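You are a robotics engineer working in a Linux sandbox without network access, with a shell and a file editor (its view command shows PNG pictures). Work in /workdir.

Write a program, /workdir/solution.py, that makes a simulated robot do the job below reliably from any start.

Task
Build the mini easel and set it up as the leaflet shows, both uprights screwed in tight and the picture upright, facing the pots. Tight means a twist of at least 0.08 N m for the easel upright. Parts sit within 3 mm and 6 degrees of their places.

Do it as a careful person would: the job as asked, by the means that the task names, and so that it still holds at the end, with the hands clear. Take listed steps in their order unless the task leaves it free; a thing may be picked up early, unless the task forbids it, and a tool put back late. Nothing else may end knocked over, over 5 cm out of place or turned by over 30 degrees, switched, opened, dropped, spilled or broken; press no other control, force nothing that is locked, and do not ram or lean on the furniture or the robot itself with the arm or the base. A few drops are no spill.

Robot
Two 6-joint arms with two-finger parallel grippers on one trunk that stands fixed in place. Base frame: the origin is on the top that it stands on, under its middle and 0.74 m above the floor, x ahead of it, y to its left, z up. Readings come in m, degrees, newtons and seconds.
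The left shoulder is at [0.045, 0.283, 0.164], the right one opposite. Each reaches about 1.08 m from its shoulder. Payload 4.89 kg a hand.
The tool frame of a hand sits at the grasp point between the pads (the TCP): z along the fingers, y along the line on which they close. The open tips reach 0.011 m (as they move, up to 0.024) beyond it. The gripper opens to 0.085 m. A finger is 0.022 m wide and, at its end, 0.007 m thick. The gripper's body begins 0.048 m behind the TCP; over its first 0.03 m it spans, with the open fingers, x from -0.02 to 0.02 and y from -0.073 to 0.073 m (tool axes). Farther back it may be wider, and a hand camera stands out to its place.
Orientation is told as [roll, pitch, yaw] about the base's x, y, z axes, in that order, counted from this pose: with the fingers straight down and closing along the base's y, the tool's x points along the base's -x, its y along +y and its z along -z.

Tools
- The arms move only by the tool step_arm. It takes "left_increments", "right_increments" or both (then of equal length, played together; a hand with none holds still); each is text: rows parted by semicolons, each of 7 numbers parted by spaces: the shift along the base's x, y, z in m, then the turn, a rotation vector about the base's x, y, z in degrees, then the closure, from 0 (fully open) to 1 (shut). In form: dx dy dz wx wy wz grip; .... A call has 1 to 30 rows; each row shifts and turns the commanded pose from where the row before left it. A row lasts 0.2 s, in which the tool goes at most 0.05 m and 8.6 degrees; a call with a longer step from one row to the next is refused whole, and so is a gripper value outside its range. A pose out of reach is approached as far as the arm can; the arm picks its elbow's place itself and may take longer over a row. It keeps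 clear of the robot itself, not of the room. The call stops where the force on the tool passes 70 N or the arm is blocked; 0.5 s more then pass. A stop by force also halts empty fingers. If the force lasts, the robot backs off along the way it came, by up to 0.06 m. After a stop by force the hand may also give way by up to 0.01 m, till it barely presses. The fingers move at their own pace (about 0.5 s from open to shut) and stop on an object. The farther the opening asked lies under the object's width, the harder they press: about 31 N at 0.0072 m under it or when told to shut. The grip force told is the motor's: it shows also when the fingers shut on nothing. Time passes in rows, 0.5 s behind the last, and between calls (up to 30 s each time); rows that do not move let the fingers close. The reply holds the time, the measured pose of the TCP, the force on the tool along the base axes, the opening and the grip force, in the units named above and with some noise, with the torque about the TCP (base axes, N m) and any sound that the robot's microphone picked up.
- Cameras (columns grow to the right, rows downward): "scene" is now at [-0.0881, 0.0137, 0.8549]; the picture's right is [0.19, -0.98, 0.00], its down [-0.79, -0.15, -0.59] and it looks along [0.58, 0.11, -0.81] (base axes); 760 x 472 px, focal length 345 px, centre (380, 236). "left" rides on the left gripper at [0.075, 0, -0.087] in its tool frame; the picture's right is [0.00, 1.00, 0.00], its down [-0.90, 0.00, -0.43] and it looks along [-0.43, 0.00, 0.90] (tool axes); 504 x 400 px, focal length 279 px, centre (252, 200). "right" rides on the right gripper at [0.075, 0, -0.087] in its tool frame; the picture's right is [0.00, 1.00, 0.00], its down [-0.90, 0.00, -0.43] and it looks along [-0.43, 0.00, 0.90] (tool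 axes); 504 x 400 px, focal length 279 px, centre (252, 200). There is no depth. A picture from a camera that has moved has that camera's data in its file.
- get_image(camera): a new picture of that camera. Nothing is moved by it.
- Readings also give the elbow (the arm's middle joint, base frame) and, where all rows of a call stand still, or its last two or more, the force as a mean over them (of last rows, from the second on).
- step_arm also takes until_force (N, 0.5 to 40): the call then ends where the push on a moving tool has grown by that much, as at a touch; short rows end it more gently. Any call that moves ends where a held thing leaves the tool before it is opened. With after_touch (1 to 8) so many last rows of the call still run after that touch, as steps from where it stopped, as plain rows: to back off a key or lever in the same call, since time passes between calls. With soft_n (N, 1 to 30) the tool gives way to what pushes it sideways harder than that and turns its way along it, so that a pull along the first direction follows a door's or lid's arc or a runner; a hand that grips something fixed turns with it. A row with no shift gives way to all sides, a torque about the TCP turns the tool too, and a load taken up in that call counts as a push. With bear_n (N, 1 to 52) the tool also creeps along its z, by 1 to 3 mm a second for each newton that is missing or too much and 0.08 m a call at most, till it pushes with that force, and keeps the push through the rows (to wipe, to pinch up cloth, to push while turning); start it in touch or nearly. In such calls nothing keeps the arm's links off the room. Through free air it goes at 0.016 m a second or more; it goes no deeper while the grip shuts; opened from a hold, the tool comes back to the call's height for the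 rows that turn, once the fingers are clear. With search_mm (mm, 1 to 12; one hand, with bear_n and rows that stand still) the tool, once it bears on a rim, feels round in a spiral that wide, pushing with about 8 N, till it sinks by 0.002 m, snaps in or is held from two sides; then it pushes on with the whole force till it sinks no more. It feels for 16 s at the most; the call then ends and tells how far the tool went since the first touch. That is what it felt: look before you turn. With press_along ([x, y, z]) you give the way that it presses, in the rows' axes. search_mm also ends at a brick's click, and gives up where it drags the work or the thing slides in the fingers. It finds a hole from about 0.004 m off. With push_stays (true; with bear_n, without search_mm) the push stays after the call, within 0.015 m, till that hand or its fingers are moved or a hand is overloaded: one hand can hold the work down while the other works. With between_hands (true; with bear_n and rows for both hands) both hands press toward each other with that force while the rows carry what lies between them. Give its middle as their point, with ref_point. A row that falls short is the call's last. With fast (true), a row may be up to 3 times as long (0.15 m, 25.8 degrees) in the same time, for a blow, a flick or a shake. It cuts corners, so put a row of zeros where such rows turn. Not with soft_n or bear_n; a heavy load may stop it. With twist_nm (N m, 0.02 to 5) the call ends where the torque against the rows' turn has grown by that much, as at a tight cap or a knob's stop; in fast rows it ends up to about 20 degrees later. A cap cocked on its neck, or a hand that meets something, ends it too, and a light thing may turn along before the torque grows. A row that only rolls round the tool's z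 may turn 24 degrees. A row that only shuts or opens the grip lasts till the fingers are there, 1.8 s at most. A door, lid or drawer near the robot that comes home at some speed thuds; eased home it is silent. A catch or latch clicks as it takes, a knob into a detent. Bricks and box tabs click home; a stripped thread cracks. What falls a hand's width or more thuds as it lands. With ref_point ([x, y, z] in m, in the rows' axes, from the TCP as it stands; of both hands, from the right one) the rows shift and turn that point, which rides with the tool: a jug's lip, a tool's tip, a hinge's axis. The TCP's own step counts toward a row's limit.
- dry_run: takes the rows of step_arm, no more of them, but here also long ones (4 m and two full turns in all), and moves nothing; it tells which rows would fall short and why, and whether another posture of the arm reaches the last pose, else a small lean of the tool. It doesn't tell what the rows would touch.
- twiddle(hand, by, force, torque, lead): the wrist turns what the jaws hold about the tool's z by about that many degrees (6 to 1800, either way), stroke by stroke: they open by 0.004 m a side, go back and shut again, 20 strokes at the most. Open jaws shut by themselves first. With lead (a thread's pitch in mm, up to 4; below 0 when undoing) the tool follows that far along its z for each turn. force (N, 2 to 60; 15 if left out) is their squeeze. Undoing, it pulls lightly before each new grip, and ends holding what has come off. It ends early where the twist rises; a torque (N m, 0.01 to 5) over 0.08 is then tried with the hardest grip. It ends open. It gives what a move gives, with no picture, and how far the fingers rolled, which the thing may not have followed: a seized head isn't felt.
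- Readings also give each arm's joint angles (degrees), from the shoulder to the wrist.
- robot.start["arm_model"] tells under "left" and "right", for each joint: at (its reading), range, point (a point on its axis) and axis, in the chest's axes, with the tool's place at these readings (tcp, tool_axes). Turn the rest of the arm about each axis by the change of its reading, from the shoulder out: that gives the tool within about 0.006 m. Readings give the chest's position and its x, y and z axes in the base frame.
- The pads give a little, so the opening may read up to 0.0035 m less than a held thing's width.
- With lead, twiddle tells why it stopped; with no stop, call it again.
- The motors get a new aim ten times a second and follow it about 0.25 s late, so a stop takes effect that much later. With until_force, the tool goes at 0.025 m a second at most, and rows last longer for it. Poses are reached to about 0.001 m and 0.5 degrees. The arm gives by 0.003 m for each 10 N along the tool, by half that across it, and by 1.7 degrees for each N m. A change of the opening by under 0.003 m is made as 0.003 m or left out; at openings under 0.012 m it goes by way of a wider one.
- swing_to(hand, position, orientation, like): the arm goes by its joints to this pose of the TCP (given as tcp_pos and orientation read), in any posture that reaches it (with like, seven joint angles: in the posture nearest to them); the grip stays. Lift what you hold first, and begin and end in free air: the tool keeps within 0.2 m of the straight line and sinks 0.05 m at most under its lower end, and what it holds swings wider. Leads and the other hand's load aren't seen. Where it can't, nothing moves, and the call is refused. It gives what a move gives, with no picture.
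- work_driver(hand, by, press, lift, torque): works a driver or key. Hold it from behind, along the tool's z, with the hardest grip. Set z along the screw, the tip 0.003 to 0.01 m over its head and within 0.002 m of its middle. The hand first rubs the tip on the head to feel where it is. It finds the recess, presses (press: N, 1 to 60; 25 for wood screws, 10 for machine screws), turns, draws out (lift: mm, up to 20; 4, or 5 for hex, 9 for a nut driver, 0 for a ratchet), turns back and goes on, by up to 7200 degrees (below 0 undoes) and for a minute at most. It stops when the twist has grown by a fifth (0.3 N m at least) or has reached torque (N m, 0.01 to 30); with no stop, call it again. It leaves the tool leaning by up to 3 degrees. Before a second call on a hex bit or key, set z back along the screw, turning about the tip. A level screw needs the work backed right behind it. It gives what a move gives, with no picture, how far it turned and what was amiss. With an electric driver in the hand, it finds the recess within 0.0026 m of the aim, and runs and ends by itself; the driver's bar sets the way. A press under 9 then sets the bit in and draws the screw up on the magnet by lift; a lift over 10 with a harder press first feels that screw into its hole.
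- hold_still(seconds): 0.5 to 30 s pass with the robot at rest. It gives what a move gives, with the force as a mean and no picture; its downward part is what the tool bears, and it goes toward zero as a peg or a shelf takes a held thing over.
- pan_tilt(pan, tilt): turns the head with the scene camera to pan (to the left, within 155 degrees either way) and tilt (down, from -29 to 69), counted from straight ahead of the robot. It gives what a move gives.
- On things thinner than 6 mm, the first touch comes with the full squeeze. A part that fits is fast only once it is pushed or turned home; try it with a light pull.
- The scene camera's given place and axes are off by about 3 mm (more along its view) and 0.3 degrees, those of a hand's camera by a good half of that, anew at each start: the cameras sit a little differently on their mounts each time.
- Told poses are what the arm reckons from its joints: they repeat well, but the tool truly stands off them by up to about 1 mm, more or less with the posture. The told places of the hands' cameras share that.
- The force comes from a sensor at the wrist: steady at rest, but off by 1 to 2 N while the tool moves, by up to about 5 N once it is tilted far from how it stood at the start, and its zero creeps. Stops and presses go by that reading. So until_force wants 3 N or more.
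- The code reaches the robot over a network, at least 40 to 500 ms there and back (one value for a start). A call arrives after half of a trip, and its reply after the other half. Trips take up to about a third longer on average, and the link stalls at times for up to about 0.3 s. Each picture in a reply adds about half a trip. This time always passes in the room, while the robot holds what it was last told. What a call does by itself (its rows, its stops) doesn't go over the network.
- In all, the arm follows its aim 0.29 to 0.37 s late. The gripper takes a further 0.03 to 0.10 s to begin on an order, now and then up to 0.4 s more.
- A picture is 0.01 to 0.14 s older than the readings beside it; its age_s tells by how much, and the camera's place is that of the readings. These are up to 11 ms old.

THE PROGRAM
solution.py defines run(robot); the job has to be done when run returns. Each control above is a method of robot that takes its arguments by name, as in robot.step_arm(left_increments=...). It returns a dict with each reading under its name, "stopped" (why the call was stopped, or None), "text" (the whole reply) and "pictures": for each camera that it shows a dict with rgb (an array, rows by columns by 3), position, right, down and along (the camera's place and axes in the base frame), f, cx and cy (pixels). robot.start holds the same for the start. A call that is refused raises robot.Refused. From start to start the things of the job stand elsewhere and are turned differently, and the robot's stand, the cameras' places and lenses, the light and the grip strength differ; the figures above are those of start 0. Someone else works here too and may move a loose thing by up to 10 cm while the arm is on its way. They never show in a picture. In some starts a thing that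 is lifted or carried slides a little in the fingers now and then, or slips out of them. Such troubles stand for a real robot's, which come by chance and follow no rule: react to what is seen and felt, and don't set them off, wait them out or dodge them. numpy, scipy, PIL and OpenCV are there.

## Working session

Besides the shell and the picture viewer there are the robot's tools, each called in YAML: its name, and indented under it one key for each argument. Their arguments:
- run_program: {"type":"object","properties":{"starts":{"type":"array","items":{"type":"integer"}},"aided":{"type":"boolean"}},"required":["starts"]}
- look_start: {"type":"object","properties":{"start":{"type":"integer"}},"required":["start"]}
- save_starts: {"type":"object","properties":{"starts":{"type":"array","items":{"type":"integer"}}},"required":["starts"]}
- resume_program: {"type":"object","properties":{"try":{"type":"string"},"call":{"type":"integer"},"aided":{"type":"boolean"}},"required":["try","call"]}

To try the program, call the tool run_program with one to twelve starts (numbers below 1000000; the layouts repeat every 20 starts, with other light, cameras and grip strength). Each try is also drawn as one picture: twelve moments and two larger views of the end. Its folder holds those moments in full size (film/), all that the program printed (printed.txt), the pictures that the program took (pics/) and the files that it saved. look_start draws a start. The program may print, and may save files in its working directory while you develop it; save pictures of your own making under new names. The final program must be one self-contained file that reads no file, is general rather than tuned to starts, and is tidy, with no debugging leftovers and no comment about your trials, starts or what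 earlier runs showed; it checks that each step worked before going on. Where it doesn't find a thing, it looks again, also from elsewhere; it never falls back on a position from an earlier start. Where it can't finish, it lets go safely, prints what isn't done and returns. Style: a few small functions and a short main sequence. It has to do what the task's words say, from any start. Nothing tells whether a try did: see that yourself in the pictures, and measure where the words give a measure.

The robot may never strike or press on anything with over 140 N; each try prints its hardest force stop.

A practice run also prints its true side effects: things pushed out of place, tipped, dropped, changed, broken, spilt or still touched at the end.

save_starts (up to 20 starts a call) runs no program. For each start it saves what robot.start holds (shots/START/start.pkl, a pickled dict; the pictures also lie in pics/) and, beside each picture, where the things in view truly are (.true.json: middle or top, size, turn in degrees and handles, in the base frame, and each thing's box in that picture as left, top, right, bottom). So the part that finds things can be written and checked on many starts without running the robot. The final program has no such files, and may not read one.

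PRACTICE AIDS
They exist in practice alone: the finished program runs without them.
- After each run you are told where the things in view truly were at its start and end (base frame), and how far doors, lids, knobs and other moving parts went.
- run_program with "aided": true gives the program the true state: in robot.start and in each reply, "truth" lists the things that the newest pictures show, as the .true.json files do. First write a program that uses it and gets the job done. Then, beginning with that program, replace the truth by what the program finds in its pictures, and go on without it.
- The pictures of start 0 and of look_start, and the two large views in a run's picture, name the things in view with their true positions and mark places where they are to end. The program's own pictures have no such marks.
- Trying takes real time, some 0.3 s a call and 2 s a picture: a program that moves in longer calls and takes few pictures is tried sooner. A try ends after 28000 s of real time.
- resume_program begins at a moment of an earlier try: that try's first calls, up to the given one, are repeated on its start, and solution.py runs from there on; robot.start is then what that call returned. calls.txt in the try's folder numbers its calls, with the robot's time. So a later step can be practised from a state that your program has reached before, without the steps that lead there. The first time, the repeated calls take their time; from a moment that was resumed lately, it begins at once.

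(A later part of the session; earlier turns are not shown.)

```bash
cd /workdir && cat src/e_see.py
```

```text
# ---------------------------------------------------------------- seeing

# Colours as log(red / green) and log(blue / green) less the table's, and how far they scatter.
COLOURS = {'table': (0, 0, 0.06), 'wood': (0.19, -0.19, 0.11), 'green': (-0.43, 0, 0.2), 'white': (-0.1, 0.17, 0.1),
           'pink': (0.4, 0.35, 0.22), 'blue': (-0.7, 0.9, 0.55), 'steel': (-0.1, 0.2, 0.12)}
TABLE_GRID = shift(-100, -760, 0) @ np.diag([2.5, 2.5, 1, 1]), (340, 608)


# How far a thing may be off in shift and turn: flat on the table, level at any height, anyhow, in the fingers.
FLAT, LEVEL, LOOSE = (10, 10, 0.3, 0.05, 0.05, 10), (10, 10, 6, 0.05, 0.05, 10), (10, 10, 8, 15, 15, 15)
GRIPPED = (4, 0.5, 3, 0.3, 4, 0.3)


class View:
    """A picture, its camera, and the pixels that the robot itself leaves free."""

    def __init__(self, picture, arms, arm=None, tone=None):
        self.told, self.arm, self.rgb = camera_pose(picture), arm, np.asarray(picture['rgb'], np.float32)
        self.lens = np.array([[picture['f'], 0, picture['cx'] - 0.5], [0, picture['f'], picture['cy'] - 0.5], [0, 0, 1]])
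        logs = np.log(cv2.GaussianBlur(self.rgb, (0, 0), 0.7) + 4)
        self.chroma = logs[..., ::2] - logs[..., 1:2]
        self.free = np.ones(self.rgb.shape[:2], np.uint8)
        bodies = [apply(each.pose, solid.corners) for each in arms for solid in hand_solids(round(np.clip(each.opening, 0, 85)))]
        ball = 1.15 * np.vstack([apply(turn(axis, 90), circle(1, 12)) for axis in (X, Y, Z)])
        bodies += [centre + radius * ball for each in arms if each is not arm for centre, radius in zip(*each.balls(each.pose))]
        self.free = self.clear_of(bodies, 4)
        if tone is None:
            table = self.free > self.clear_of([list(product((320, 700), (-490, 490), [0]))])
            tone = np.median(self.chroma[table], axis=0)
        self.tone = tone

    @property
    def camera(self):
        return self.told @ self.arm.mount if self.arm else self.told

    def project(self, points):
        """Pixels and depths of points."""
        local = apply(inv(self.camera), points) @ self.lens.T
        return local[:, :2] / np.maximum(local[:, 2:], 1), local[:, 2]

    def clear_of(self, bodies, margin=0):
        """The free pixels that none of these convex bodies covers."""
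        mask = np.zeros_like(self.free)
        for corners in map(np.array, bodies):
            depth = self.project(corners)[1] - 15
            cuts = [corners[i] + (corners[j] - corners[i]) * depth[i] / (depth[i] - depth[j])
                    for i, j in product(np.flatnonzero(depth > 0), np.flatnonzero(depth <= 0))]
            corners = np.array([*corners[depth > 0], *cuts])
            if len(corners):
                cv2.fillConvexPoly(mask, cv2.convexHull(self.project(corners)[0].round().astype(np.int32)), 1)
        return self.free * (1 - cv2.dilate(mask, np.ones((2 * margin + 1,) * 2, np.uint8)))

    def without(self, things, margin=1):
        return self.clear_of([apply(thing.pose, solid.corners) for thing in things for solid in thing.solids], margin)

    def likeness(self, colour, chroma):
        *centre, scatter = COLOURS[colour]
        return 1 / (1 + (((chroma - self.tone - centre) / scatter) ** 2).sum(-1) ** 2)

    def from_above(self, image, height):
        """An image of this camera, laid on the level plane at that height."""
        frame = inv(self.camera) @ shift(z=height) @ TABLE_GRID[0]
        warp = self.lens @ frame[:3, [1, 0, 3]]
        rows, columns = TABLE_GRID[1]
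        flat = cv2.warpPerspective(image.astype(np.float32), warp, (columns, rows), flags=cv2.WARP_INVERSE_MAP | 1)
        return flat * (warp[2, 0] * np.arange(columns) + warp[2, 1] * np.arange(rows)[:, None] + warp[2, 2] > 0)


def outline(view, thing, things, gap=4):
    """Points on the thing's visible outline and hole rims, their outward image directions and their colours."""
    eye, found = view.camera[:3, 3], []
    loops = [(apply(thing.pose, solid.corners), solid, 1) for solid in thing.solids]
    for x, y, z, radius, facing in thing.holes:
        rim = apply(thing.pose, circle(radius) + (x, y, z))
        if facing * unit(eye - rim[0]) @ thing.pose[:3, 2] > 0.35:
            loops.append((rim, thing.solids[0], -1))
    for corners, solid, sign in loops:
        pixels, depth = view.project(corners)
        order = cv2.convexHull(pixels.astype(np.float32), returnPoints=False)[:, 0]
        a, b = order, np.roll(order, -1)
        lengths = norm(pixels[b] - pixels[a], axis=1) * (np.minimum(depth[a], depth[b]) > 10)
        ends = np.cumsum(lengths)
        at = np.arange(1, ends[-1], max(ends[-1] / 400, gap if sign > 0 else gap / 2))
        i = np.searchsorted(ends, at)
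        share = (1 - (ends[i] - at) / lengths[i]) / depth[b[i]]
        share = share / (share + (ends[i] - at) / lengths[i] / depth[a[i]])
        points = corners[a[i]] + share[:, None] * (corners[b[i]] - corners[a[i]])
        normals = sign * unit(pixels[b[i]] - pixels[a[i]])[:, ::-1] * (1, -1)
        spots = view.project(points)[0].round().astype(int)
        keep = ((spots > 3) & (spots < np.array(view.free.shape[::-1]) - 4)).all(1)
        keep[keep] = view.free[spots[keep, 1], spots[keep, 0]] > 0
        beside = points + np.c_[normals, np.zeros(len(normals))] @ view.camera[:3, :3].T * (0.6 if sign > 0 else 0)
        for other in things:
            for piece in other.solids:
                if piece is not solid or other is not thing:
                    probe = eye + (beside[keep] - eye) * (2 if other is thing and sign > 0 and piece.colour == solid.colour else 1)
                    keep[keep] = ~piece.hides(other.pose, eye, probe)
        found += [(point, normal, solid.colour, sign < 0) for point, normal in zip(points[keep], normals[keep])]
    return [np.array(column) for column in zip(*found)]


def find_edges(view, pixels, normals, colours, reach):
    """Along each normal, the offset of the likeliest border of that colour, and how clear it is."""
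    offsets = np.arange(-reach - 3, reach + 3.1, 0.5)
    line = pixels[:, None] + offsets[:, None] * normals[:, None]
    sideways = normals[:, None, ::-1] * (1, -1)
    sample = lambda image, at: cv2.remap(image, at.astype(np.float32), None, cv2.INTER_LINEAR, borderMode=cv2.BORDER_REPLICATE)
    rgb = np.mean([sample(view.rgb, line + k * sideways) for k in (-1.2, 0, 1.2)], axis=0)
    opponent = rgb @ np.array([[2, -2, 0], [0, -2, 2], [0.33, 0.33, 0.33]]).T / (rgb.mean((1, 2), keepdims=True) + 30)
    slope = norm(opponent[:, 4:] - opponent[:, :-4], axis=-1)[:, 2:-2]
    chroma, like = sample(view.chroma, line), np.zeros(line.shape[:2])
    for colour in set(colours):
        like[colours == colour] = view.likeness(colour, chroma[colours == colour])
    inner, outer = like[:, :-8], like[:, 8:]
    clear = np.sqrt(slope) * (0.15 + inner) * (1 - 0.6 * outer) * (sample(view.free, line) > 0)[:, 4:-4]
    peaks = (slope[:, 1:-1] >= slope[:, 2:]) & (slope[:, 1:-1] > slope[:, :-2])
    offsets = offsets[5:-5]
    best = (clear[:, 1:-1] * peaks * np.exp(-0.5 * (offsets / reach) ** 2)).argmax(1)
    rows = np.arange(len(best))
    before, peak, after = (slope[rows, best + k] for k in range(3))
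    fine = 0.25 * (before - after) / np.minimum(before - 2 * peak + after, -1e-6)
    return offsets[best] + fine.clip(-0.3, 0.3), clear[rows, best + 1] * peaks[rows, best] * (peak > 0.05)


def fit(group, views, things, spread, reach=12, pivot=None, calibrate=False):
    """Moves a rigid group of things until its outline lies on the pictures' edges.

    spread: how far it may be off, in the pivot's frame; reach: how far, in mm, edges are sought at first;
    calibrate: also corrects the camera's mount.
    Returns the share of the outline, and of the hole rims, that is confirmed.
    """
    start, moved, arm = [thing.pose for thing in group], np.zeros(12), views[0].arm
    pivot = shift(*group[0].centre()) if pivot is None else pivot
    mount = as_step(arm.mount) if calibrate else np.zeros(6)
    stiffness = 1 / np.r_[spread, np.array([2, 2, 2, 0.2, 0.2, 0.2]) * (1 if calibrate else 1e-3)] ** 2
    near = [thing for thing in things if thing not in group and None not in thing.colours] + group
    for stage in (1, 0.7, 0.45, 0.3, 0.15, 0.05, 0):
        slopes, misses, weights, slack, rims = [], [], [], [], []
        for view, thing in product(views, group):
            seen = outline(view, thing, near)
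            if seen:
                points, normals, colours, is_rim = seen
                pixels, depth = view.project(points)
                scale = view.lens[0, 0] / depth
                offsets, clear = find_edges(view, pixels, normals, colours, round(2.5 + stage * reach * scale.mean()))
                local = np.c_[normals, -((pixels - view.lens[:2, 2]) * normals).sum(1) / view.lens[0, 0]] * scale[:, None]
                push, lever = local @ view.camera[:3, :3].T @ pivot[:3, :3], apply(inv(pivot), points) - moved[:3]
                own = np.cross(apply(inv(view.camera), points), local)
                slopes.append(np.c_[push, np.radians(np.cross(lever, push)), -local, -np.radians(own)])
                misses.append(offsets), weights.append(np.minimum(clear / 0.3, 1)), rims.append(is_rim)
                slack.append(0.6 + (0.4 if view.arm else 4) * scale + 0.5 * stage * reach * scale)
        if not slopes:
            return 0, 0
        slopes, misses, weights, slack, rims = map(np.concatenate, (slopes, misses, weights, slack, rims))
        step = np.zeros(12)
        for width in (2, 1, 0.7, 0.5):
            trust = weights / (1 + ((misses - slopes @ step) / (width * slack)) ** 2) ** 2 / (2 * slack) ** 2
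            step = np.linalg.solve(slopes.T * trust @ slopes + np.diag(stiffness),
                                   slopes.T * trust @ misses - stiffness * (moved + np.r_[np.zeros(6), mount]))
        moved += step
        for thing, first in zip(group, start):
            thing.pose = pivot @ nudge(moved[:6]) @ inv(pivot) @ first
        if calibrate:
            arm.mount = nudge(mount + moved[6:])
    confirmed = (np.abs(misses - slopes @ step) < slack) & (weights > 0.25)
    return confirmed.sum() / max(len(confirmed), 30), confirmed[rims].sum() / max(rims.sum(), 10)


def mark_seen(thing, views):
    """How plainly the pictures show a grey or blue spot where the thing has its mark (0.5 if they cannot tell)."""
    scores = []
    for view in views if thing.mark else ():
        point = apply(thing.pose, [thing.mark])
        pixel, depth = view.project(point)
        column, row = pixel[0].round().astype(int)
        size = int(5 * view.lens[0, 0] / max(depth[0], 50))
        patch = np.s_[max(row - size, 0):row + size + 1, max(column - size, 0):column + size + 1]
        if (size > 1 and min(row, column) > 0 and view.free[patch].sum() == (2 * size + 1) ** 2
                and not thing.solids[0].hides(thing.pose, view.camera[:3, 3], point)[0]):
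            red, chroma = view.rgb[patch][..., 0] + 4, view.chroma[patch] - view.tone
            warmth = red * (1 - 0.6 * np.exp(chroma[..., 1] - chroma[..., 0]))
            scores.append(np.clip(1 - warmth.min() / (0.4 * np.median(red)), 0, 1))
    return np.mean(scores) if scores else 0.5


def spot(thing, rest, views, things):
    """Where on the table the pictures show the colour and the footprint of the thing, resting that way.

    Returns the match (1 at best) and the pose.
    """
    alike = [other for other in things if other.colours & (thing.colours | {'white'})]
    corners = apply(rest, thing.corners)
    low, high = apply(rest, thing.solids[0].corners)[:, 2].min(), apply(rest, thing.solids[0].corners)[:, 2].max()
    votes, seen = 0, 0
    for view in views:
        free = view.without(alike)
        vote = np.max([view.likeness(colour, view.chroma) for colour in thing.colours - {'steel'}], axis=0) * free
        for height in low + (high - low) * np.array([0.2, 0.55, 0.9]):
            votes, seen = votes + view.from_above(vote, height), seen + view.from_above(free, height)
    evidence, best = votes / np.maximum(seen, 2), (-1, None)
    middle = (corners.min(0) + corners.max(0)) * (0.5, 0.5, 0)
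    size = int(norm((corners - middle)[:, :2], axis=1).max() / 2.5) + 8
    standing = thing.solids[0].is_round and abs(rest[2, 2]) > 0.9
    for yaw in [0] if standing else np.arange(0, 180, min(10, 180 / size)):
        placed = turn(Z, yaw) @ shift(*-middle) @ rest
        cells = (apply(placed, thing.corners)[:, 1::-1] / 2.5 + size).round().astype(np.int32)
        inside = cv2.fillConvexPoly(np.zeros((2 * size + 1,) * 2, np.uint8), cv2.convexHull(cells), 1)
        around = cv2.dilate(inside, np.ones((13, 13), np.uint8)) - cv2.dilate(inside, np.ones((3, 3), np.uint8))
        match = cv2.filter2D(evidence, -1, inside / inside.sum() - 0.6 * around / around.sum(), borderType=0)
        row, column = np.unravel_index(match.argmax(), match.shape)
        if match[row, column] > best[0]:
            best = match[row, column], shift(*apply(TABLE_GRID[0], [(row, column, 0)])[0]) @ placed
    return best


def refine(thing, views, things, spreads, reach):
    """Fits the thing either way round, freer only where that fits better. Returns its confirmed share and a score."""
    tries, first = [], thing.pose
    turns = [0] if thing.solids[0].is_round and abs(first[2, 2]) > 0.7 else [0, 180]
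    for start in [thing.turned(turn(Z, yaw)) for yaw in turns]:
        for freedom, spread in enumerate(spreads):
            thing.pose = start
            support, rims = fit([thing], views, things, spread, reach)
            tries.append((support + rims / 2 + mark_seen(thing, views) - 0.06 * freedom, support, thing.pose))
    score, support, thing.pose = max(tries, key=lambda tried: tried[0])
    return support, score


def table_edge(view):
    """The y of the right edge of the table, which is 1200 mm long and lighter than the floor."""
    green, like = view.rgb[..., 1], view.likeness('table', view.chroma)
    light = green > 0.7 * np.median(view.from_above(green, 0)[170:310, 150:450])
    votes = view.from_above((light * (0.3 + (like > 0.1)) - 0.5) * view.free, 0)[10:320].sum(0)
    return apply(TABLE_GRID[0], [(0, np.convolve(votes, np.ones(480), 'valid').argmax(), 0)])[0, 1]
```

```bash
cd /workdir && cat src/f_bench.py src/h_main.py src/x_debug.py
```

```text
# ---------------------------------------------------------------- finding things

class Bench:
    """The two arms, and all that is known of the table."""

    def __init__(self, robot):
        self.robot, self.arms = robot, (Arm(robot, 'left'), Arm(robot, 'right'))
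        self.arms[0].other, self.arms[1].other = self.arms[::-1]
        self.parts, self.leaflet, self.fixtures = make_parts(), make_leaflet(), []
        self.base, self.tones = self.parts['base'], {}
        self.seats = {}   # the parts that are built in, with their poses on the base

    def things(self, *but):
        return [thing for thing in (self.leaflet, *self.parts.values(), *self.fixtures)
                if thing.pose is not None and thing not in but]

    def loose(self):
        held = [arm.held for arm in self.arms]
        return [thing for thing in (self.leaflet, *self.parts.values()) if thing not in self.seats and thing not in held]

    def holder(self, part):
        return next((arm for arm in self.arms if arm.held is part), None)

    def picture(self, arm=None):
        name = arm.name if arm else 'scene'
        view = View(self.robot.get_image(camera=name)['pictures'][name], self.arms, arm, self.tones.get(name))
        self.tones[name] = view.tone
        return view

    def go(self, arm, goals, margin=10):
        """Takes the arm to the first of these poses that has room and a free way, and tells whether there was one."""
        load = apply(arm.hold, arm.held.skin) if arm.held else None
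        for goal in goals:
            if arm.room(goal, self.things(arm.held), load=load)[0] > margin and arm.travel(goal, self.things()):
                return True
        return False

    def park(self, arm):
        """Takes the arm to a high place on its own side, from where it overlooks that half of the table."""
        if not np.allclose(arm.pose, arm.home, atol=0.05):
            if self.go(arm, [viewpoint((x, arm.side * y, 0), 470, 0, 12) for y in (330, 260, 190) for x in (480, 430)]):
                arm.home = arm.pose

    def reach(self, arm, goals, margin=10):
        """Like go, with the other arm out of the way first."""
        self.park(arm.other)
        if not self.go(arm, goals, margin):
            raise NoRoom('the %s arm has no free way' % arm.name)

    def reseat(self):
        for part, seat in self.seats.items():
            part.pose = None if self.base.pose is None else self.base.pose @ seat

    def search(self, thing, views):
        """Finds a thing anywhere on the table, or leaves its pose None."""
        best = 0, None
        for rest in thing.rests:
            match, thing.pose = spot(thing, rest, views, self.things(thing))
            if match > 0.3:
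                spreads = [FLAT] if thing in (self.base, self.leaflet) else [LEVEL, LOOSE]
                support, score = refine(thing, views, self.things(), spreads, 12 + thing.radius / 20)
                if support > 0.6 and score + match > best[0]:
                    best = score + match, thing.pose
                if support > 0.85 and match > 0.5:
                    break
        thing.pose = best[1]

    def update(self, views):
        """Forgets the things that are not where they were, and searches for all that are missing."""
        for thing in self.loose():
            if thing.pose is not None and fit([thing], views, self.things(), FLAT, 4)[0] < 0.55:
                thing.pose = None
        self.reseat()
        for thing in self.loose():
            if thing.pose is None:
                self.search(thing, views)
                self.reseat()

    def survey(self, *wanted):
        """Looks over the table, and from other places as long as something is missing."""
        for arm in self.arms:
            self.park(arm)
        views = [self.picture(arm) for arm in (*self.arms, None)]
        self.update(views)
        for (x, y), arm in product([(500, 100), (320, 350), (560, 480), (640, 200)], self.arms):
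            if any(thing.pose is None for thing in self.loose()):
                self.park(arm.other)
                if self.go(arm, [viewpoint((x, arm.side * y, 0), 440, yaw, 12) for yaw in (0, 60, -60, 120, -120)]):
                    views += [self.picture(arm), self.picture()]
                    self.update(views)
        for thing in wanted:
            if thing.pose is None:
                raise Trouble('the %s is nowhere to be seen' % thing.name)

    def look(self, arm, thing, count):
        """Close pictures of a thing, from well apart directions."""
        centre, points, views = thing.centre(), apply(thing.pose, thing.skin[::5]), []
        tools = np.array([viewpoint(centre, distance + thing.radius, yaw, tilt)
                          for distance in (150, 230) for yaw in range(0, 360, 30) for tilt in (-15, 40)])
        tools = tools[arm.room(tools, self.things(), beside=arm.other.home) > 20]
        if not len(tools):
            raise NoRoom('the %s arm cannot get a view of the %s' % (arm.name, thing.name))
        rays = (tools @ arm.eye)[:, :3, 3] - centre
        worth = [arm.sight(tool, points, self.things(thing)) for tool in tools] - norm(rays, axis=1) / 400
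        rolls = arm_balls(arm.side, tools)[2]
        for _ in range(count):
            effort = np.abs(rolls - arm_balls(arm.side, arm.pose[None])[2]) + angle(tools[:, :3, 2], arm.pose[:3, 2])
            self.reach(arm, tools[np.argsort(effort / 500 - worth)[:8]])
            views.append(self.picture(arm))
            worth += np.minimum(angle(rays, views[-1].camera[:3, 3] - centre), 40) / 40
        return views

    def measure(self, arm, part):
        """Measures a loose part from close by."""
        views = self.look(arm, part, 2)
        refine(part, views, self.things(), [LEVEL, LOOSE], 8)
        if refine(part, views, self.things(), [LEVEL, LOOSE], 2)[0] < 0.7:
            part.pose = None
            raise Trouble('the %s is not where it was' % part.name)
        part.pose = shift(z=max(0, -apply(part.pose, part.corners)[:, 2].min())) @ part.pose

    def measure_easel(self, views):
        group = [self.base] + [part for part in self.seats if 'upright' in part.name]
        for reach in (6, 2):
            support = fit(group, views, self.things(*[arm.held for arm in self.arms]), FLAT, reach)[0]
            self.reseat()
        if support < 0.6:
            raise Trouble('the easel is not where it was')

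    def measure_hold(self, arm):
        """Measures how the held thing sits in the fingers. Returns the picture, with that thing masked out."""
        view, thing = self.picture(arm), arm.held
        for reach in (6, 2):
            support = fit([thing], [view], [], GRIPPED, reach, pivot=arm.pose @ shift(z=10))[0]
        if support < 0.6:
            raise BadHold('the %s has moved in the fingers' % thing.name)
        arm.hold, view.free = inv(arm.pose) @ thing.pose, view.without([thing], 4)
        return view

    def calibrate(self, arm):
        """Corrects the camera's mount by pictures of the base from three sides."""
        views = []
        for yaw in (90, -90, 170 * arm.side):
            self.reach(arm, [viewpoint(self.base.centre(), distance, yaw + off) for off in (0, 25, -25) for distance in (280, 340)])
            views.append(self.picture(arm))
        refine(self.base, views, self.things(), [FLAT], 8)
        if fit([self.base], views, self.things(), FLAT, 4, calibrate=True)[0] < 0.7:
            arm.mount = SAME
            raise Trouble('the base is not where it was')

    def take_stock(self):
        """The first look: the leaflet and the table's edge, then all the parts and their boards."""
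        view, post = self.picture(), make_post()
        post.pose = shift(310, table_edge(view))
        self.fixtures, self.edge = [post], post.pose[1, 3]
        self.update([view])
        self.survey(self.leaflet, self.base)
        for name, board in make_boards().items():
            if self.parts[name].pose is not None:
                marker = self.parts[name].pose
                board.pose = shift(*marker[:2, 3], -board.corners[:, 2].min()) @ turn(Z, heading(marker))
                self.fixtures.append(board)


# ---------------------------------------------------------------- the job

def persist(bench, step, *arguments, tries=5):
    """Does a step, and after a mishap takes a new look at the table and tries again."""
    for attempt in range(tries):
        try:
            if attempt:
                bench.survey(bench.base)
            return step(*arguments)
        except Trouble as trouble:
            print('%s: %s' % (step.__name__, trouble))
            if attempt == tries - 1:
                raise
            for arm in bench.arms:
                if arm.held and (isinstance(trouble, BadHold) or attempt == 2):
                    set_down(bench, arm)


def cramped(bench):
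    """Whether the leaflet keeps an arm from reaching out over its side of the table."""
    return any(arm.room(shift(520, arm.side * 450, 100) @ DOWN, [bench.leaflet])[0] < 0 for arm in bench.arms)


def run(robot):
    bench = Bench(robot)
    try:
        persist(bench, bench.take_stock)
        leaflet_place = bench.leaflet.pose
        moved = cramped(bench)
        if moved:
            persist(bench, slide_leaflet, bench, shift(max(leaflet_place[0, 3], 200)) @ turn(Z, 90))
        for arm in bench.arms:
            persist(bench, bench.calibrate, arm)
        for name in STEPS:
            persist(bench, install, bench, bench.parts[name])
        if moved:
            persist(bench, slide_leaflet, bench, leaflet_place)
    except Trouble:
        print('Not done:', ', '.join(name for name in STEPS if bench.parts[name] not in bench.seats))
    for arm in bench.arms:
        bench.park(arm)


# ================================================================ development wrapper
import pickle, sys, time, traceback
_log = open('log.txt', 'w'); _events = []; _state = {'n': 0, 't': 0, 'truth': [], 'bench': None}
np.set_printoptions(precision=1, suppress=True, linewidth=200)
def _say(*a): _log.write('%3d %6.1f ' % (_state['n'], _state['t']) + ' '.join(map(str, a)) + '\n'); _log.flush()
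def _show(T): return 'None' if T is None else '(%.1f %.1f %.1f) y%.1f l%.1f' % (*T[:3, 3], heading(T), angle(T[:3, 2], Z))
class _Robot:
    def __init__(s, r): s.r, s.start, s.Refused = r, r.start, r.Refused
    def __getattr__(s, name):
        def call(**k):
            _state['n'] += 1
            try: rep = getattr(s.r, name)(**k)
            except s.Refused as e: _say('REFUSED', name, e); raise
            _state['t'] = rep.get('time', _state['t'])
            if name == 'get_image': _state['truth'] = rep.get('truth') or []; _say('pic', k['camera']); return rep
            a = k.get('hand') or ('left' if 'left_increments' in k else 'right' if 'right_increments' in k else None)
            extra = [l for l in rep['text'].split('\n') if not l.startswith(('time', 'left_', 'right_', 'chest', 'head pan', 'left joints', 'right joints'))]
            f = sys._getframe(1); chain = []
            while f and len(chain) < 7: chain.append(f.f_code.co_name); f = f.f_back
            who = '<'.join(c for c in chain if c not in ('call', 'play', 'persist', 'run', '_run', 'install', 'go', 'wrapped', 'travel', 'reach'))[:34]
            for h in ([a] if a else ['left', 'right']):
                _say(name[:4], h[0], who, len(k.get(h + '_increments', '').split(';')), {q: v for q, v in k.items() if 'incr' not in q and q != 'hand'} or '',
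                     1000 * np.array(rep[h + '_tcp_pos']), np.array(rep[h + '_orientation']), 'F', np.array(rep[h + '_wrist_force']), 'op %.1f' % (1000 * rep[h + '_opening']), ' | '.join(extra).replace('; the commanded pose is now the measured one', '')[:200])
            return rep
        return call
def _snapshot():
    b = _state['bench']
    return {t.name + ('' if t.name != 'board' else str(i)): t.pose for i, t in enumerate(b.things())}
_fit = fit
def fit(group, views, things, spread, reach=12, pivot=None, calibrate=False):
    before = group[0].pose
    r = _fit(group, views, things, spread, reach, pivot, calibrate)
    t = group[0]; key = {'canvas': 'posy'}.get(t.name, t.name.split()[0])
    near = [1000 * np.array(u['centre']) for u in _state['truth'] if key in u['name'] and 'board' not in u['name']]
    err = min((t.centre() - c for c in near), key=norm) if near else ''
    who = sys._getframe(1).f_code.co_name
    if who != 'refine': _say('  fit', who, t.name, [v.key for v in views], '%.2f %.2f' % r, _show(t.pose), 'moved', between(before, t.pose), 'err', err, as_step(views[0].arm.mount) if calibrate else '')
    _events.append(dict(n=_state['n'], who=who, name=t.name, views=[v.key for v in views], before=before, after=t.pose, r=r, poses=_snapshot(), mounts=[a.mount for a in _state['bench'].arms], spread=spread, reach=reach, pivot=pivot))
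    return r
_refine = refine
def refine(thing, views, things, spreads, reach):
    r = _refine(thing, views, things, spreads, reach); key = {'canvas': 'posy'}.get(thing.name, thing.name.split()[0])
    near = [1000 * np.array(u['centre']) for u in _state['truth'] if key in u['name'] and 'board' not in u['name']]
    _say('  refine', thing.name, [v.key for v in views], '%.2f %.2f' % r, _show(thing.pose), 'mark %.2f' % mark_seen(thing, views), 'err', min((thing.centre() - c for c in near), key=norm) if near else '')
    _events.append(dict(n=_state['n'], who='refined', name=thing.name, views=[v.key for v in views], after=thing.pose, r=r, poses=_snapshot(), mounts=[a.mount for a in _state['bench'].arms]))
    return r
_spot = spot
def spot(thing, rest, views, things):
    r = _spot(thing, rest, views, things); _say('  spot', thing.name, '%.2f' % r[0], _show(r[1])); return r
_picture = Bench.picture; _views = {}
def _pic(self, arm=None):
    _state['bench'] = self
    v = _picture(self, arm); v.key = '%03d_%s' % (_state['n'], arm.name if arm else 'scene')
    _views[v.key] = dict(tools=[a.pose for a in self.arms], openings=[a.opening for a in self.arms], tone=v.tone, held=[a.held and a.held.name for a in self.arms], poses=_snapshot())
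    return v
Bench.picture = _pic
_init = Trouble.__init__
def _trouble(self, *a): _say('TROUBLE', *a); _init(self, *a)
Trouble.__init__ = _trouble
_run = run
def run(robot):
    t0 = time.process_time()
    try: _run(_Robot(robot))
    except Exception: traceback.print_exc(file=_log); _log.flush(); print('CRASH', traceback.format_exc()[-300:])
    pickle.dump((_events, _views), open('events.pkl', 'wb'))
    print('calls', _state['n'], 'time', _state['t'], 'cpu %.0f' % (time.process_time() - t0))
```

```bash
cd /workdir && cat src/g_handle.py
```

```text
# ---------------------------------------------------------------- handling things

LIFT = 70 * Z


def ease(bench, arm, part, tools, way, opening, beside=None):
    """For each tool pose, how well the arm can come in from that far along the way (-inf where it cannot)."""
    steps = np.array([shift(*way * share) for share in np.linspace(0, 1, int(norm(way) / 30) + 2)])
    beside = arm.other.home if beside is None else beside
    room = arm.room(steps[:, None] @ tools, bench.things(part), opening, beside=beside, snug=True)
    room = room.reshape(len(steps), -1).min(0)
    strain = 0.04 * angle(tools[:, :3, 2], -Z) + 0.01 * np.abs(arm_balls(arm.side, tools)[2])
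    return np.where(room > 0, np.minimum(room, 18) - strain, -np.inf)


def placings(bench, arm, part, hold, width):
    """The tool poses that put the part, held so, in its place, and how well each goes."""
    place, height = STEPS[part.name]
    tools = bench.base.pose @ shift(*place) @ part.twins @ inv(hold)
    return tools, ease(bench, arm, part, tools, (height + 30) * Z, width + 14)


def plan_pick(bench, part):
    """The best arm, grasp, width and opening to take the part so that it can also be built in."""
    best = -np.inf, None
    for arm, (rank, (tool, width)) in product(bench.arms, enumerate(part.grasps)):
        placing = 0 if 'upright' in part.name else placings(bench, arm, part, inv(tool), width)[1].max()
        for spare in (18, 10) if placing > -np.inf else ():
            scores = ease(bench, arm, part, part.pose @ part.twins @ tool, LIFT, width + spare)
            score = placing + scores.max() + spare / 2 - rank / 2 + arm.side * np.clip(part.centre()[1] / 50, -4, 4)
            if score > best[0]:
                best = score, (arm, part.twins[scores.argmax()] @ tool, width, width + spare)
    if best[1] is None:
        raise NoRoom('no grasp of the %s has room' % part.name)
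    return best[1]


def close_in(bench, arm, thing, tool, width, way, spread):
    """From the start of the way in: has a last look at the thing, feels its way to it and grips it."""
    view, start = bench.picture(arm), arm.pose
    for reach in (5, 2):
        support = fit([thing], [view], bench.things(), spread, reach)[0]
    if support < 0.6:
        raise Trouble('the %s has moved' % thing.name)
    goal = thing.pose @ tool
    arm.line(shift(*way * 0.7) @ goal)
    arm.play(np.concatenate([glide(arm.pose, shift(*unit(way) * 12) @ goal), glide(shift(*unit(way) * 12) @ goal, goal, pace=3)]),
             until_force=6)
    if norm(arm.pose[:3, 3] - goal[:3, 3]) < 4 and arm.take(thing, width):
        return
    arm.fingers(width + 18)
    arm.line(start, 15)
    raise Trouble('the fingers missed the %s' % thing.name)


def fetch(bench, part):
    """Measures a loose part and picks it up."""
    if part.pose is None:
        bench.survey(part)
    bench.measure(bench.arms[int(part.centre()[1] < 0)], part)
    arm, tool, width, arm.width = plan_pick(bench, part)
    bench.reach(arm, [shift(*LIFT) @ part.pose @ tool], 0)
    close_in(bench, arm, part, tool, width, LIFT, FLAT)
    arm.line(shift(*LIFT) @ arm.pose, 15)


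def aim(bench, arm, part, twin):
    """Brings the held part over its place and measures both. Returns the tool pose that puts it home."""
    place, height = STEPS[part.name]

    def home():
        return bench.base.pose @ shift(*place) @ twin @ inv(arm.hold)

    points = apply(bench.base.pose, bench.base.skin[bench.base.skin[:, 2] == BASE_TOP][::4] + Z)
    aside = [shift(*circle(120, 8)[k] + (height + rise) * Z) @ home() for rise in (50, 120) for k in range(8)]
    bench.reach(arm, sorted(aside, key=lambda tool: -round(arm.sight(tool, points, bench.things()), 1)))
    views = [bench.measure_hold(arm)]
    bench.measure_easel(views)
    bench.reach(arm, [shift(z=height + 15) @ home()], 0)
    views.append(bench.measure_hold(arm))
    bench.measure_easel(views)
    arm.settle(shift(z=height + 8) @ home())
    return home()


def lower(arm, home, height):
    """Lowers the held part until it meets something, gently at both ends. Returns how far it is from home."""
    for level, pace in ((height - 10, 3), (8, 20), (-3, 2)):
        if level < arm.pose[2, 3] - home[2, 3] - 3 and arm.line(shift(z=level) @ home, pace, until_force=8):
            break
    return arm.pose[2, 3] - home[2, 3]


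def build_in(bench, arm, part):
    """Puts the held part in its place and lets go."""
    height = STEPS[part.name][1]
    scores = placings(bench, arm, part, arm.hold, arm.opening)[1]
    if scores.max() == -np.inf:
        raise BadHold('the %s cannot be built in as it is held' % part.name)
    twin = part.twins[scores.argmax()]
    home = aim(bench, arm, part, twin)
    for offset in [0 * X, *circle(1.5, 4)]:
        arm.settle(shift(*offset + (height + 6) * Z) @ home)
        if lower(arm, shift(*offset) @ home, height) < 4.5:
            arm.release()
            arm.line(shift(z=height + 40) @ home, 20)
            return
        arm.line(shift(*offset + (height + 6) * Z) @ home, 15)
    arm.line(shift(z=height + 30) @ home, 15)
    raise Trouble('the %s does not go home' % part.name)


def hand_over(bench, giver, rod):
    """Passes a rod from the hand that has it by its middle to the other, which takes it by its top."""
    taker, along = giver.other, unit(np.array([0, -giver.side, 1]))
    tool, width = grasp((0, 0, ROD_LENGTH - 33), 16)
    for x, y, z in product((580, 520, 640), (80, 0), (370, 420)):
        offer = axes((0, -giver.side, -1), along, (x, giver.side * y, z))
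        scores = ease(bench, taker, rod, offer @ giver.hold @ rod.twins @ tool, 60 * along, 36, beside=offer)
        if scores.max() > 5 and bench.go(giver, [offer]):
            break
    else:
        raise NoRoom('the hands have no room to meet')
    bench.measure_hold(giver)
    tool, taker.width = rod.twins[scores.argmax()] @ tool, 36
    if not bench.go(taker, [shift(*60 * along) @ rod.pose @ tool]):
        raise NoRoom('the hands have no room to meet')
    close_in(bench, taker, rod, tool, width, 60 * along, (3, 3, 3, 0.3, 0.3, 0.3))
    giver.release(24)
    giver.line(giver.pose @ shift(z=-70), 20)


def start_thread(arm, rod, home):
    """Sets the stud on its socket, turns it two thirds round, and tries with a light pull whether it has caught."""
    start = arm.pose
    arm.call('hold_still', seconds=0.5)
    idle = arm.force[2]
    arm.line(home, 1.5, until_force=4)
    axis = shift(*rod.pose[:2, 3])
    arm.play([axis @ turn(Z, -8 * row) @ inv(axis) @ arm.pose for row in range(1, 31)], bear_n=4)
    turned = arm.pose
    arm.line(shift(z=3) @ turned, 1.5)
    arm.call('hold_still', seconds=0.5)
    if arm.force[2] < idle - 1.5:
        arm.line(shift(z=1) @ turned, 2)
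        return True
    arm.line(shift(z=start[2, 3] - turned[2, 3]) @ turned, 5)
    arm.play(arm.leg(arm.pose, start))
    return False


def screw_in(bench, arm, rod):
    """Screws the rod, held by its top, into its socket until it is tight."""
    tools, scores = placings(bench, arm, rod, arm.hold, 16)
    miss = np.abs(arm_balls(arm.side, tools)[2] + 120)
    if scores[miss.argmin()] == -np.inf:
        raise NoRoom('the %s arm has no room over the socket' % arm.name)
    home = aim(bench, arm, rod, rod.twins[miss.argmin()])
    for offset in [0 * X, *circle(1.5, 6)]:
        arm.settle(shift(*offset + (STUD_LENGTH + 5) * Z) @ home)
        if start_thread(arm, rod, shift(*offset) @ home):
            break
    else:
        arm.line(shift(z=40) @ arm.pose)
        raise Trouble('the thread of the %s does not catch' % rod.name)
    arm.held, arm.width = None, 30
    for _ in range(3):
        reply = arm.call('twiddle', hand=arm.name, by=1080, lead=PITCH, torque=0.12)
        tight = 'twist' in str(reply['stopped'])
        if tight:
            break
    arm.line(shift(z=60) @ arm.pose, 15)
    if not tight:
        raise Trouble('the %s does not get tight' % rod.name)


def confirm(bench, arm, part):
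    """Looks whether the part sits in its place, and counts it as built in if so."""
    seat = shift(*STEPS[part.name][0])
    part.pose = bench.base.pose @ seat
    views = bench.look(arm, part, 1)
    support = fit([part], views, bench.things(), (2, 2, 2, 1, 1, 1), 3)[0]
    if support < 0.5:
        part.pose = None
        raise Trouble('the %s is not in its place' % part.name)
    bench.seats[part] = seat
    bench.reseat()


def install(bench, part):
    """One step of the leaflet, from wherever the part is now."""
    if not bench.holder(part):
        fetch(bench, part)
    arm = bench.holder(part)
    if 'upright' not in part.name:
        build_in(bench, arm, part)
    else:
        if abs(arm.hold[2, 2]) < 0.7:
            hand_over(bench, arm, part)
        arm = bench.holder(part)
        screw_in(bench, arm, part)
    confirm(bench, arm, part)


def set_down(bench, arm):
    """Lays what the arm holds on a free spot of the table."""
    part, things = arm.held, bench.things(arm.held)
    spots = [np.array([x, y, 0]) for x in range(360, 660, 35) for y in np.arange(80, 1130, 35) + bench.edge]
    for place in sorted(spots, key=lambda spot: norm(spot - part.centre())):
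        for rest in part.rests:
            low = apply(rest, part.corners)[:, 2].min()
            middle = apply(rest, [part.middle])[0] * (1, 1, 0) + low * Z
            poses = np.array([shift(*place) @ turn(Z, yaw) @ shift(*-middle) @ rest for yaw in range(0, 360, 30)])
            points = apply(poses, part.skin)
            free = gaps(points + 20 * Z * 0, 0, things, table=False).min(1) > 15
            free &= (points[..., 0].max(1) < 700) & (np.abs(points[..., 1] - bench.edge - 600).max(1) < 590)
            if free.any():
                tools = (poses[free][:, None] @ part.twins @ inv(arm.hold)).reshape(-1, 4, 4)
                tools = tools[tools[:, 2, 2] < -0.3]
                scores = ease(bench, arm, part, tools, LIFT, arm.opening + 14) if len(tools) else np.array([-np.inf])
                if scores.max() > 0 and bench.go(arm, [shift(*LIFT) @ tools[scores.argmax()]]):
                    lower(arm, tools[scores.argmax()], 70)
                    arm.release()
                    arm.line(shift(*LIFT) @ arm.pose, 20)
                    return
    raise NoRoom('there is no free spot for the %s' % part.name)


def slide_leaflet(bench, goal):
    """Takes the leaflet's stand by its upper edge and slides it over the table to the goal."""
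    leaflet, best = bench.leaflet, (0, None)
    for arm in bench.arms:
        bench.park(arm)
    bench.update([bench.picture()])
    stations = glide(leaflet.pose, goal, pace=30)
    for arm, (tool, width) in product(bench.arms, leaflet.grasps):
        way = -60 * (leaflet.pose @ tool)[:3, 2]
        scores = [ease(bench, arm, leaflet, (frame @ tool)[None], way, 40)[0] for frame in (leaflet.pose, goal)]
        for frame in (leaflet.pose, stations[len(stations) // 2], goal):
            ghost = copy(leaflet)
            ghost.pose = frame
            links, sizes = arm_balls(arm.side, (frame @ tool)[None])[:2]
            scores.append(3 * gaps(links, sizes, [ghost]).min())
        if min(scores) - abs(tool[0, 3]) / 50 > best[0]:
            best = min(scores) - abs(tool[0, 3]) / 50, (arm, tool, width, way)
    if best[1] is None:
        raise NoRoom('the leaflet cannot be taken hold of')
    arm, tool, width, way = best[1]
    arm.width = 40
    bench.reach(arm, [shift(*way) @ leaflet.pose @ tool], 0)
    close_in(bench, arm, leaflet, tool, width, way, FLAT)
    arm.line(goal @ inv(arm.hold), 10)
    arm.release(36)
    arm.line(arm.pose @ shift(z=-60), 15)
    bench.park(arm)
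```

```bash
cd /workdir; cat ov.py; cat mock.py; cat mk.sh lib.sh; ls runs | tail -8; ls runs/015_start0 runs/015_start0/pics; head -60 runs/015_start0/calls.txt
```

```text
"""ov.py run:n[:name] ...  overlays of the last fit made at call n"""
import sys
from dv2 import *
def world(poses):
    P=make_parts(); P['leaflet']=make_leaflet()
    for k,t in P.items(): t.pose=poses.get(k)
    return P
def rundir(r): return r if '/' in r else glob.glob('runs/%03d_start%s'%(int(r.split('.')[0]),r.split('.')[1]))[0]
def view_of(r,key,views,mounts,cover=False):
    d=views[key]; arms=[FakeArm('left'),FakeArm('right')]
    for a,t,o,m in zip(arms,d['tools'],d['openings'],mounts): a.pose,a.opening,a.mount=t,o,m
    arm={'left':arms[0],'right':arms[1]}.get(key[4:])
    v=View(pic(f'{r}/pics/{key}.png'),arms,arm,d['tone']); v.key=r.split('start')[1]+' '+key; v.info=d; return v
def crop(view,things,th,size=300):
    px=view.project(apply(th.pose,th.corners))[0].clip(0,view.free.shape[::-1]); c=(px.min(0)+px.max(0))/2; h=(px.max(0)-px.min(0)).max()/2+25
    sc=max(1,min(8,round(size/h)))
    im=draw(view,things,sc,True,True,[th]); im=np.pad(im,((1500,1500),(1500,1500),(0,0))); x,y=(c*sc+1500).astype(int); k=int(h*sc)
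    im=cv2.resize(im[y-k:y+k,x-k:x+k],(2*size,2*size),interpolation=cv2.INTER_AREA); cv2.putText(im,view.key+' '+th.name,(5,18),0,0.6,(0,255,255),1); return im
if __name__=='__main__':
    L=[]; zoom='-z' in sys.argv; every='-a' in sys.argv
    for a in [a for a in sys.argv[1:] if a[0]!='-']:
        r,n,*name=a.split(':'); r=rundir(r); ev,views=pickle.load(open(r+'/events.pkl','rb'))
        es=[e for e in ev if e['n']==int(n) and (not name or name[0] in e['name'])]
        e=es[-1] if es else dict(views=[k for k in views if int(k[:3])==int(n)],name=None,mounts=[SAME,SAME])
        P=world(e['poses'] if es else views[e['views'][0]]['poses'])
        for k in e['views'][-3:]:
            v=view_of(r,k,views,e['mounts']); T=list(P.values())
            L.append(crop(v,T,P[e['name']],250) if zoom else draw(v,T,1.5 if 'scene' not in k else 1,True,True,None if every or not es else [P[e['name']]]))
    grid(L,min(len(L),3 if zoom else 2))
"""kinematic mock: perception replaced by the truth"""
import sys,time,traceback
from dv2 import *
NAMES={'posy':'canvas','clamp':'clamp','crest':'crest','beaker':'beaker','tub':'tub','collar':'collar','ledge':'ledge','upright':'upright','base':'base'}
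LEAF=pickle.load(open('view/leaf.pkl','rb'))
def true_poses(n,P):
    out={'leaflet':LEAF[n][0]};cnt={}
    for t in layout(n):
        k=[v for a,v in NAMES.items() if a in t['name'] and 'board' not in t['name']]
        if not k: continue
        k=k[0]
        if k in('collar','upright'): cnt[k]=cnt.get(k,0)+1; k+=' %d'%cnt[k]
        R=turn(Z,t['yaw']) if 'upright' not in k else turn(Z,t['yaw']+90)@turn(Y,90)
        if t['tilt']>60 and 'upright' not in k: R=R@turn(Y,90)
        c=1000*np.array(t['centre'])
        if k=='clamp' and t['tilt']<12 and c[2]<13: R=R@turn(X,-9); c[2]=9.5
        out[k]=shift(*c)@R@shift(*-P[k].middle)
    return out
class Mock:
    class Refused(Exception): pass
    def __init__(s,n):
        s.start=pickle.load(open(f'shots/{n}/start.pkl','rb')); s.st=dict(s.start); s.t=0; s.n=0; s.calls=0; s.w=0; s.pull=0
    def step_arm(s,**kw):
        s.calls+=1
        for a in ('left','right'):
            if a+'_increments' in kw:
                for row in kw[a+'_increments'].split(';'):
                    r=np.array(row.split(),float); assert norm(r[:3])<=0.05 and norm(r[3:6])<=8.6,r
                    s.st[a+'_tcp_pos']=np.array(s.st[a+'_tcp_pos'])+r[:3]
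                    s.st[a+'_orientation']=(Rotation.from_rotvec(r[3:6],degrees=True)*Rotation.from_euler('xyz',s.st[a+'_orientation'],degrees=True)).as_euler('xyz',degrees=True); s.t+=max(0.2,norm(r[:3])/0.025*('until_force' in kw))
                    s.st[a+'_opening']=0.085*(1-r[6]) if r[6]<1 else s.w/1000
        s.pull=-5 if 'bear_n' in kw or s.pull==-5 and len(kw)==1 else 0
        s.t+=0.8; s.st['stopped']=None; return dict(s.st)
    def hold_still(s,seconds): s.t+=seconds; return dict(s.st,left_wrist_force=[0,0,s.pull],right_wrist_force=[0,0,s.pull])
    def twiddle(s,**k): s.t+=90; s.pull=0; s.st[k['hand']+'_opening']=0.025; return dict(s.st,stopped='the twist')
class V:
    def __init__(s,arm): s.camera=arm.pose@arm.eye if arm else SAME
    def without(s,*a): pass
def go(n,verbose=False):
    m=Mock(n); T=true_poses(n,make_parts()); t0=time.time(); notes=[]
    def picture(s,arm=None): m.n+=1; m.t+=0.4; return V(arm)
    def search(s,thing,views): thing.pose=T.get(thing.name)
    S.Bench.picture=picture; S.Bench.search=search; S.fit=lambda *a,**k:(1,1); S.refine=lambda *a,**k:(1,1); S.table_edge=lambda v:LEAF[n][1]
    def take(s,thing,width):
        m.w=width; z=s.pose[:3,2]; notes.append('%s:%s%d'%(thing.name[:4],s.name[0],angle(z,-Z))); return TAKE(s,thing,width)
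    S.Arm.take=take
    try: S.run(m)
    except Exception: traceback.print_exc()
    print('==',n,'t %d pics %d calls %d cpu %d'%(m.t,m.n,m.calls,time.time()-t0),' '.join(notes),flush=True)
TAKE=S.Arm.take
if __name__=='__main__':
    for n in map(int,sys.argv[1:]): go(n)
#!/bin/bash
cd /workdir; ./lib.sh; if [ "$1" = final ]; then cp lib.py solution.py; else cat lib.py src/x_debug.py $1 > solution.py; fi; python -m py_compile solution.py
#!/bin/bash
cd /workdir; cat src/[a-h]_*.py > lib.py
013_start104
013_start106
014_start100
014_start105
015_start0
015_start11
015_start13
015_start4
runs/015_start0:
calls.txt
events.pkl
film
film.png
log.txt
pics
printed.txt
solution.py

runs/015_start0/pics:
000_left.json
000_left.png
000_right.json
000_right.png
000_scene.json
000_scene.png
001_scene.json
001_scene.png
005_left.json
005_left.png
006_right.json
006_right.png
007_scene.json
007_scene.png
008_scene.json
008_scene.png
011_left.json
011_left.png
023_left.json
023_left.png
026_left.json
026_left.png
028_left.json
028_left.png
032_right.json
032_right.png
035_right.json
035_right.png
039_right.json
039_right.png
042_right.json
042_right.png
044_right.json
044_right.png
047_right.json
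047_right.png
055_right.json
055_right.png
057_left.json
057_left.png
061_left.json
061_left.png
062_right.json
062_right.png
063_scene.json
063_scene.png
065_left.json
065_left.png
066_scene.json
066_scene.png
068_right.json
068_right.png
072_left.json
072_left.png
076_left.json
076_left.png
077_right.json
077_right.png
078_scene.json
078_scene.png
080_right.json
080_right.png
083_left.json
083_left.png
094_left.json
094_left.png
095_right.json
095_right.png
096_scene.json
096_scene.png
098_right.json
098_right.png
100_right.json
100_right.png
103_right.json
103_right.png
110_right.json
110_right.png
112_left.json
112_left.png
115_left.json
115_left.png
116_right.json
116_right.png
117_scene.json
117_scene.png
119_right.json
119_right.png
121_left.json
121_left.png
1 0.1 s get_image
2 8.1 s step_arm
3 10.2 s step_arm
4 10.4 s get_image
5 10.6 s get_image
6 10.9 s get_image
7 13.8 s get_image
8 18.8 s step_arm
9 19.0 s get_image
10 20.6 s step_arm
11 23.9 s step_arm
12 25.2 s step_arm
13 29.4 s step_arm
14 30.5 s step_arm
15 32.7 s step_arm
16 36.8 s step_arm
17 40.5 s step_arm
18 40.7 s get_image
19 46.9 s step_arm
20 47.1 s get_image
21 51.2 s step_arm
22 51.4 s get_image
23 58.4 s step_arm
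24 62.2 s step_arm
25 62.3 s get_image
26 68.4 s step_arm
27 68.6 s get_image
28 75.4 s step_arm
29 78.2 s step_arm
30 78.4 s get_image
31 82.2 s step_arm
32 82.4 s get_image
33 85.3 s step_arm
34 85.5 s get_image
35 91.1 s step_arm
36 91.3 s get_image
37 92.8 s step_arm
38 96.2 s step_arm
39 97.4 s step_arm
40 99.5 s step_arm
41 103.5 s step_arm
42 103.6 s get_image
43 106.5 s step_arm
44 106.7 s get_image
45 109.6 s step_arm
46 113.8 s step_arm
47 114.0 s get_image
48 114.2 s get_image
49 114.5 s get_image
50 118.6 s step_arm
51 118.8 s get_image
52 119.0 s get_image
53 124.3 s step_arm
54 124.5 s get_image
55 131.5 s step_arm
56 137.3 s step_arm
57 137.4 s get_image
58 140.4 s step_arm
59 144.2 s step_arm
60 144.4 s get_image
```

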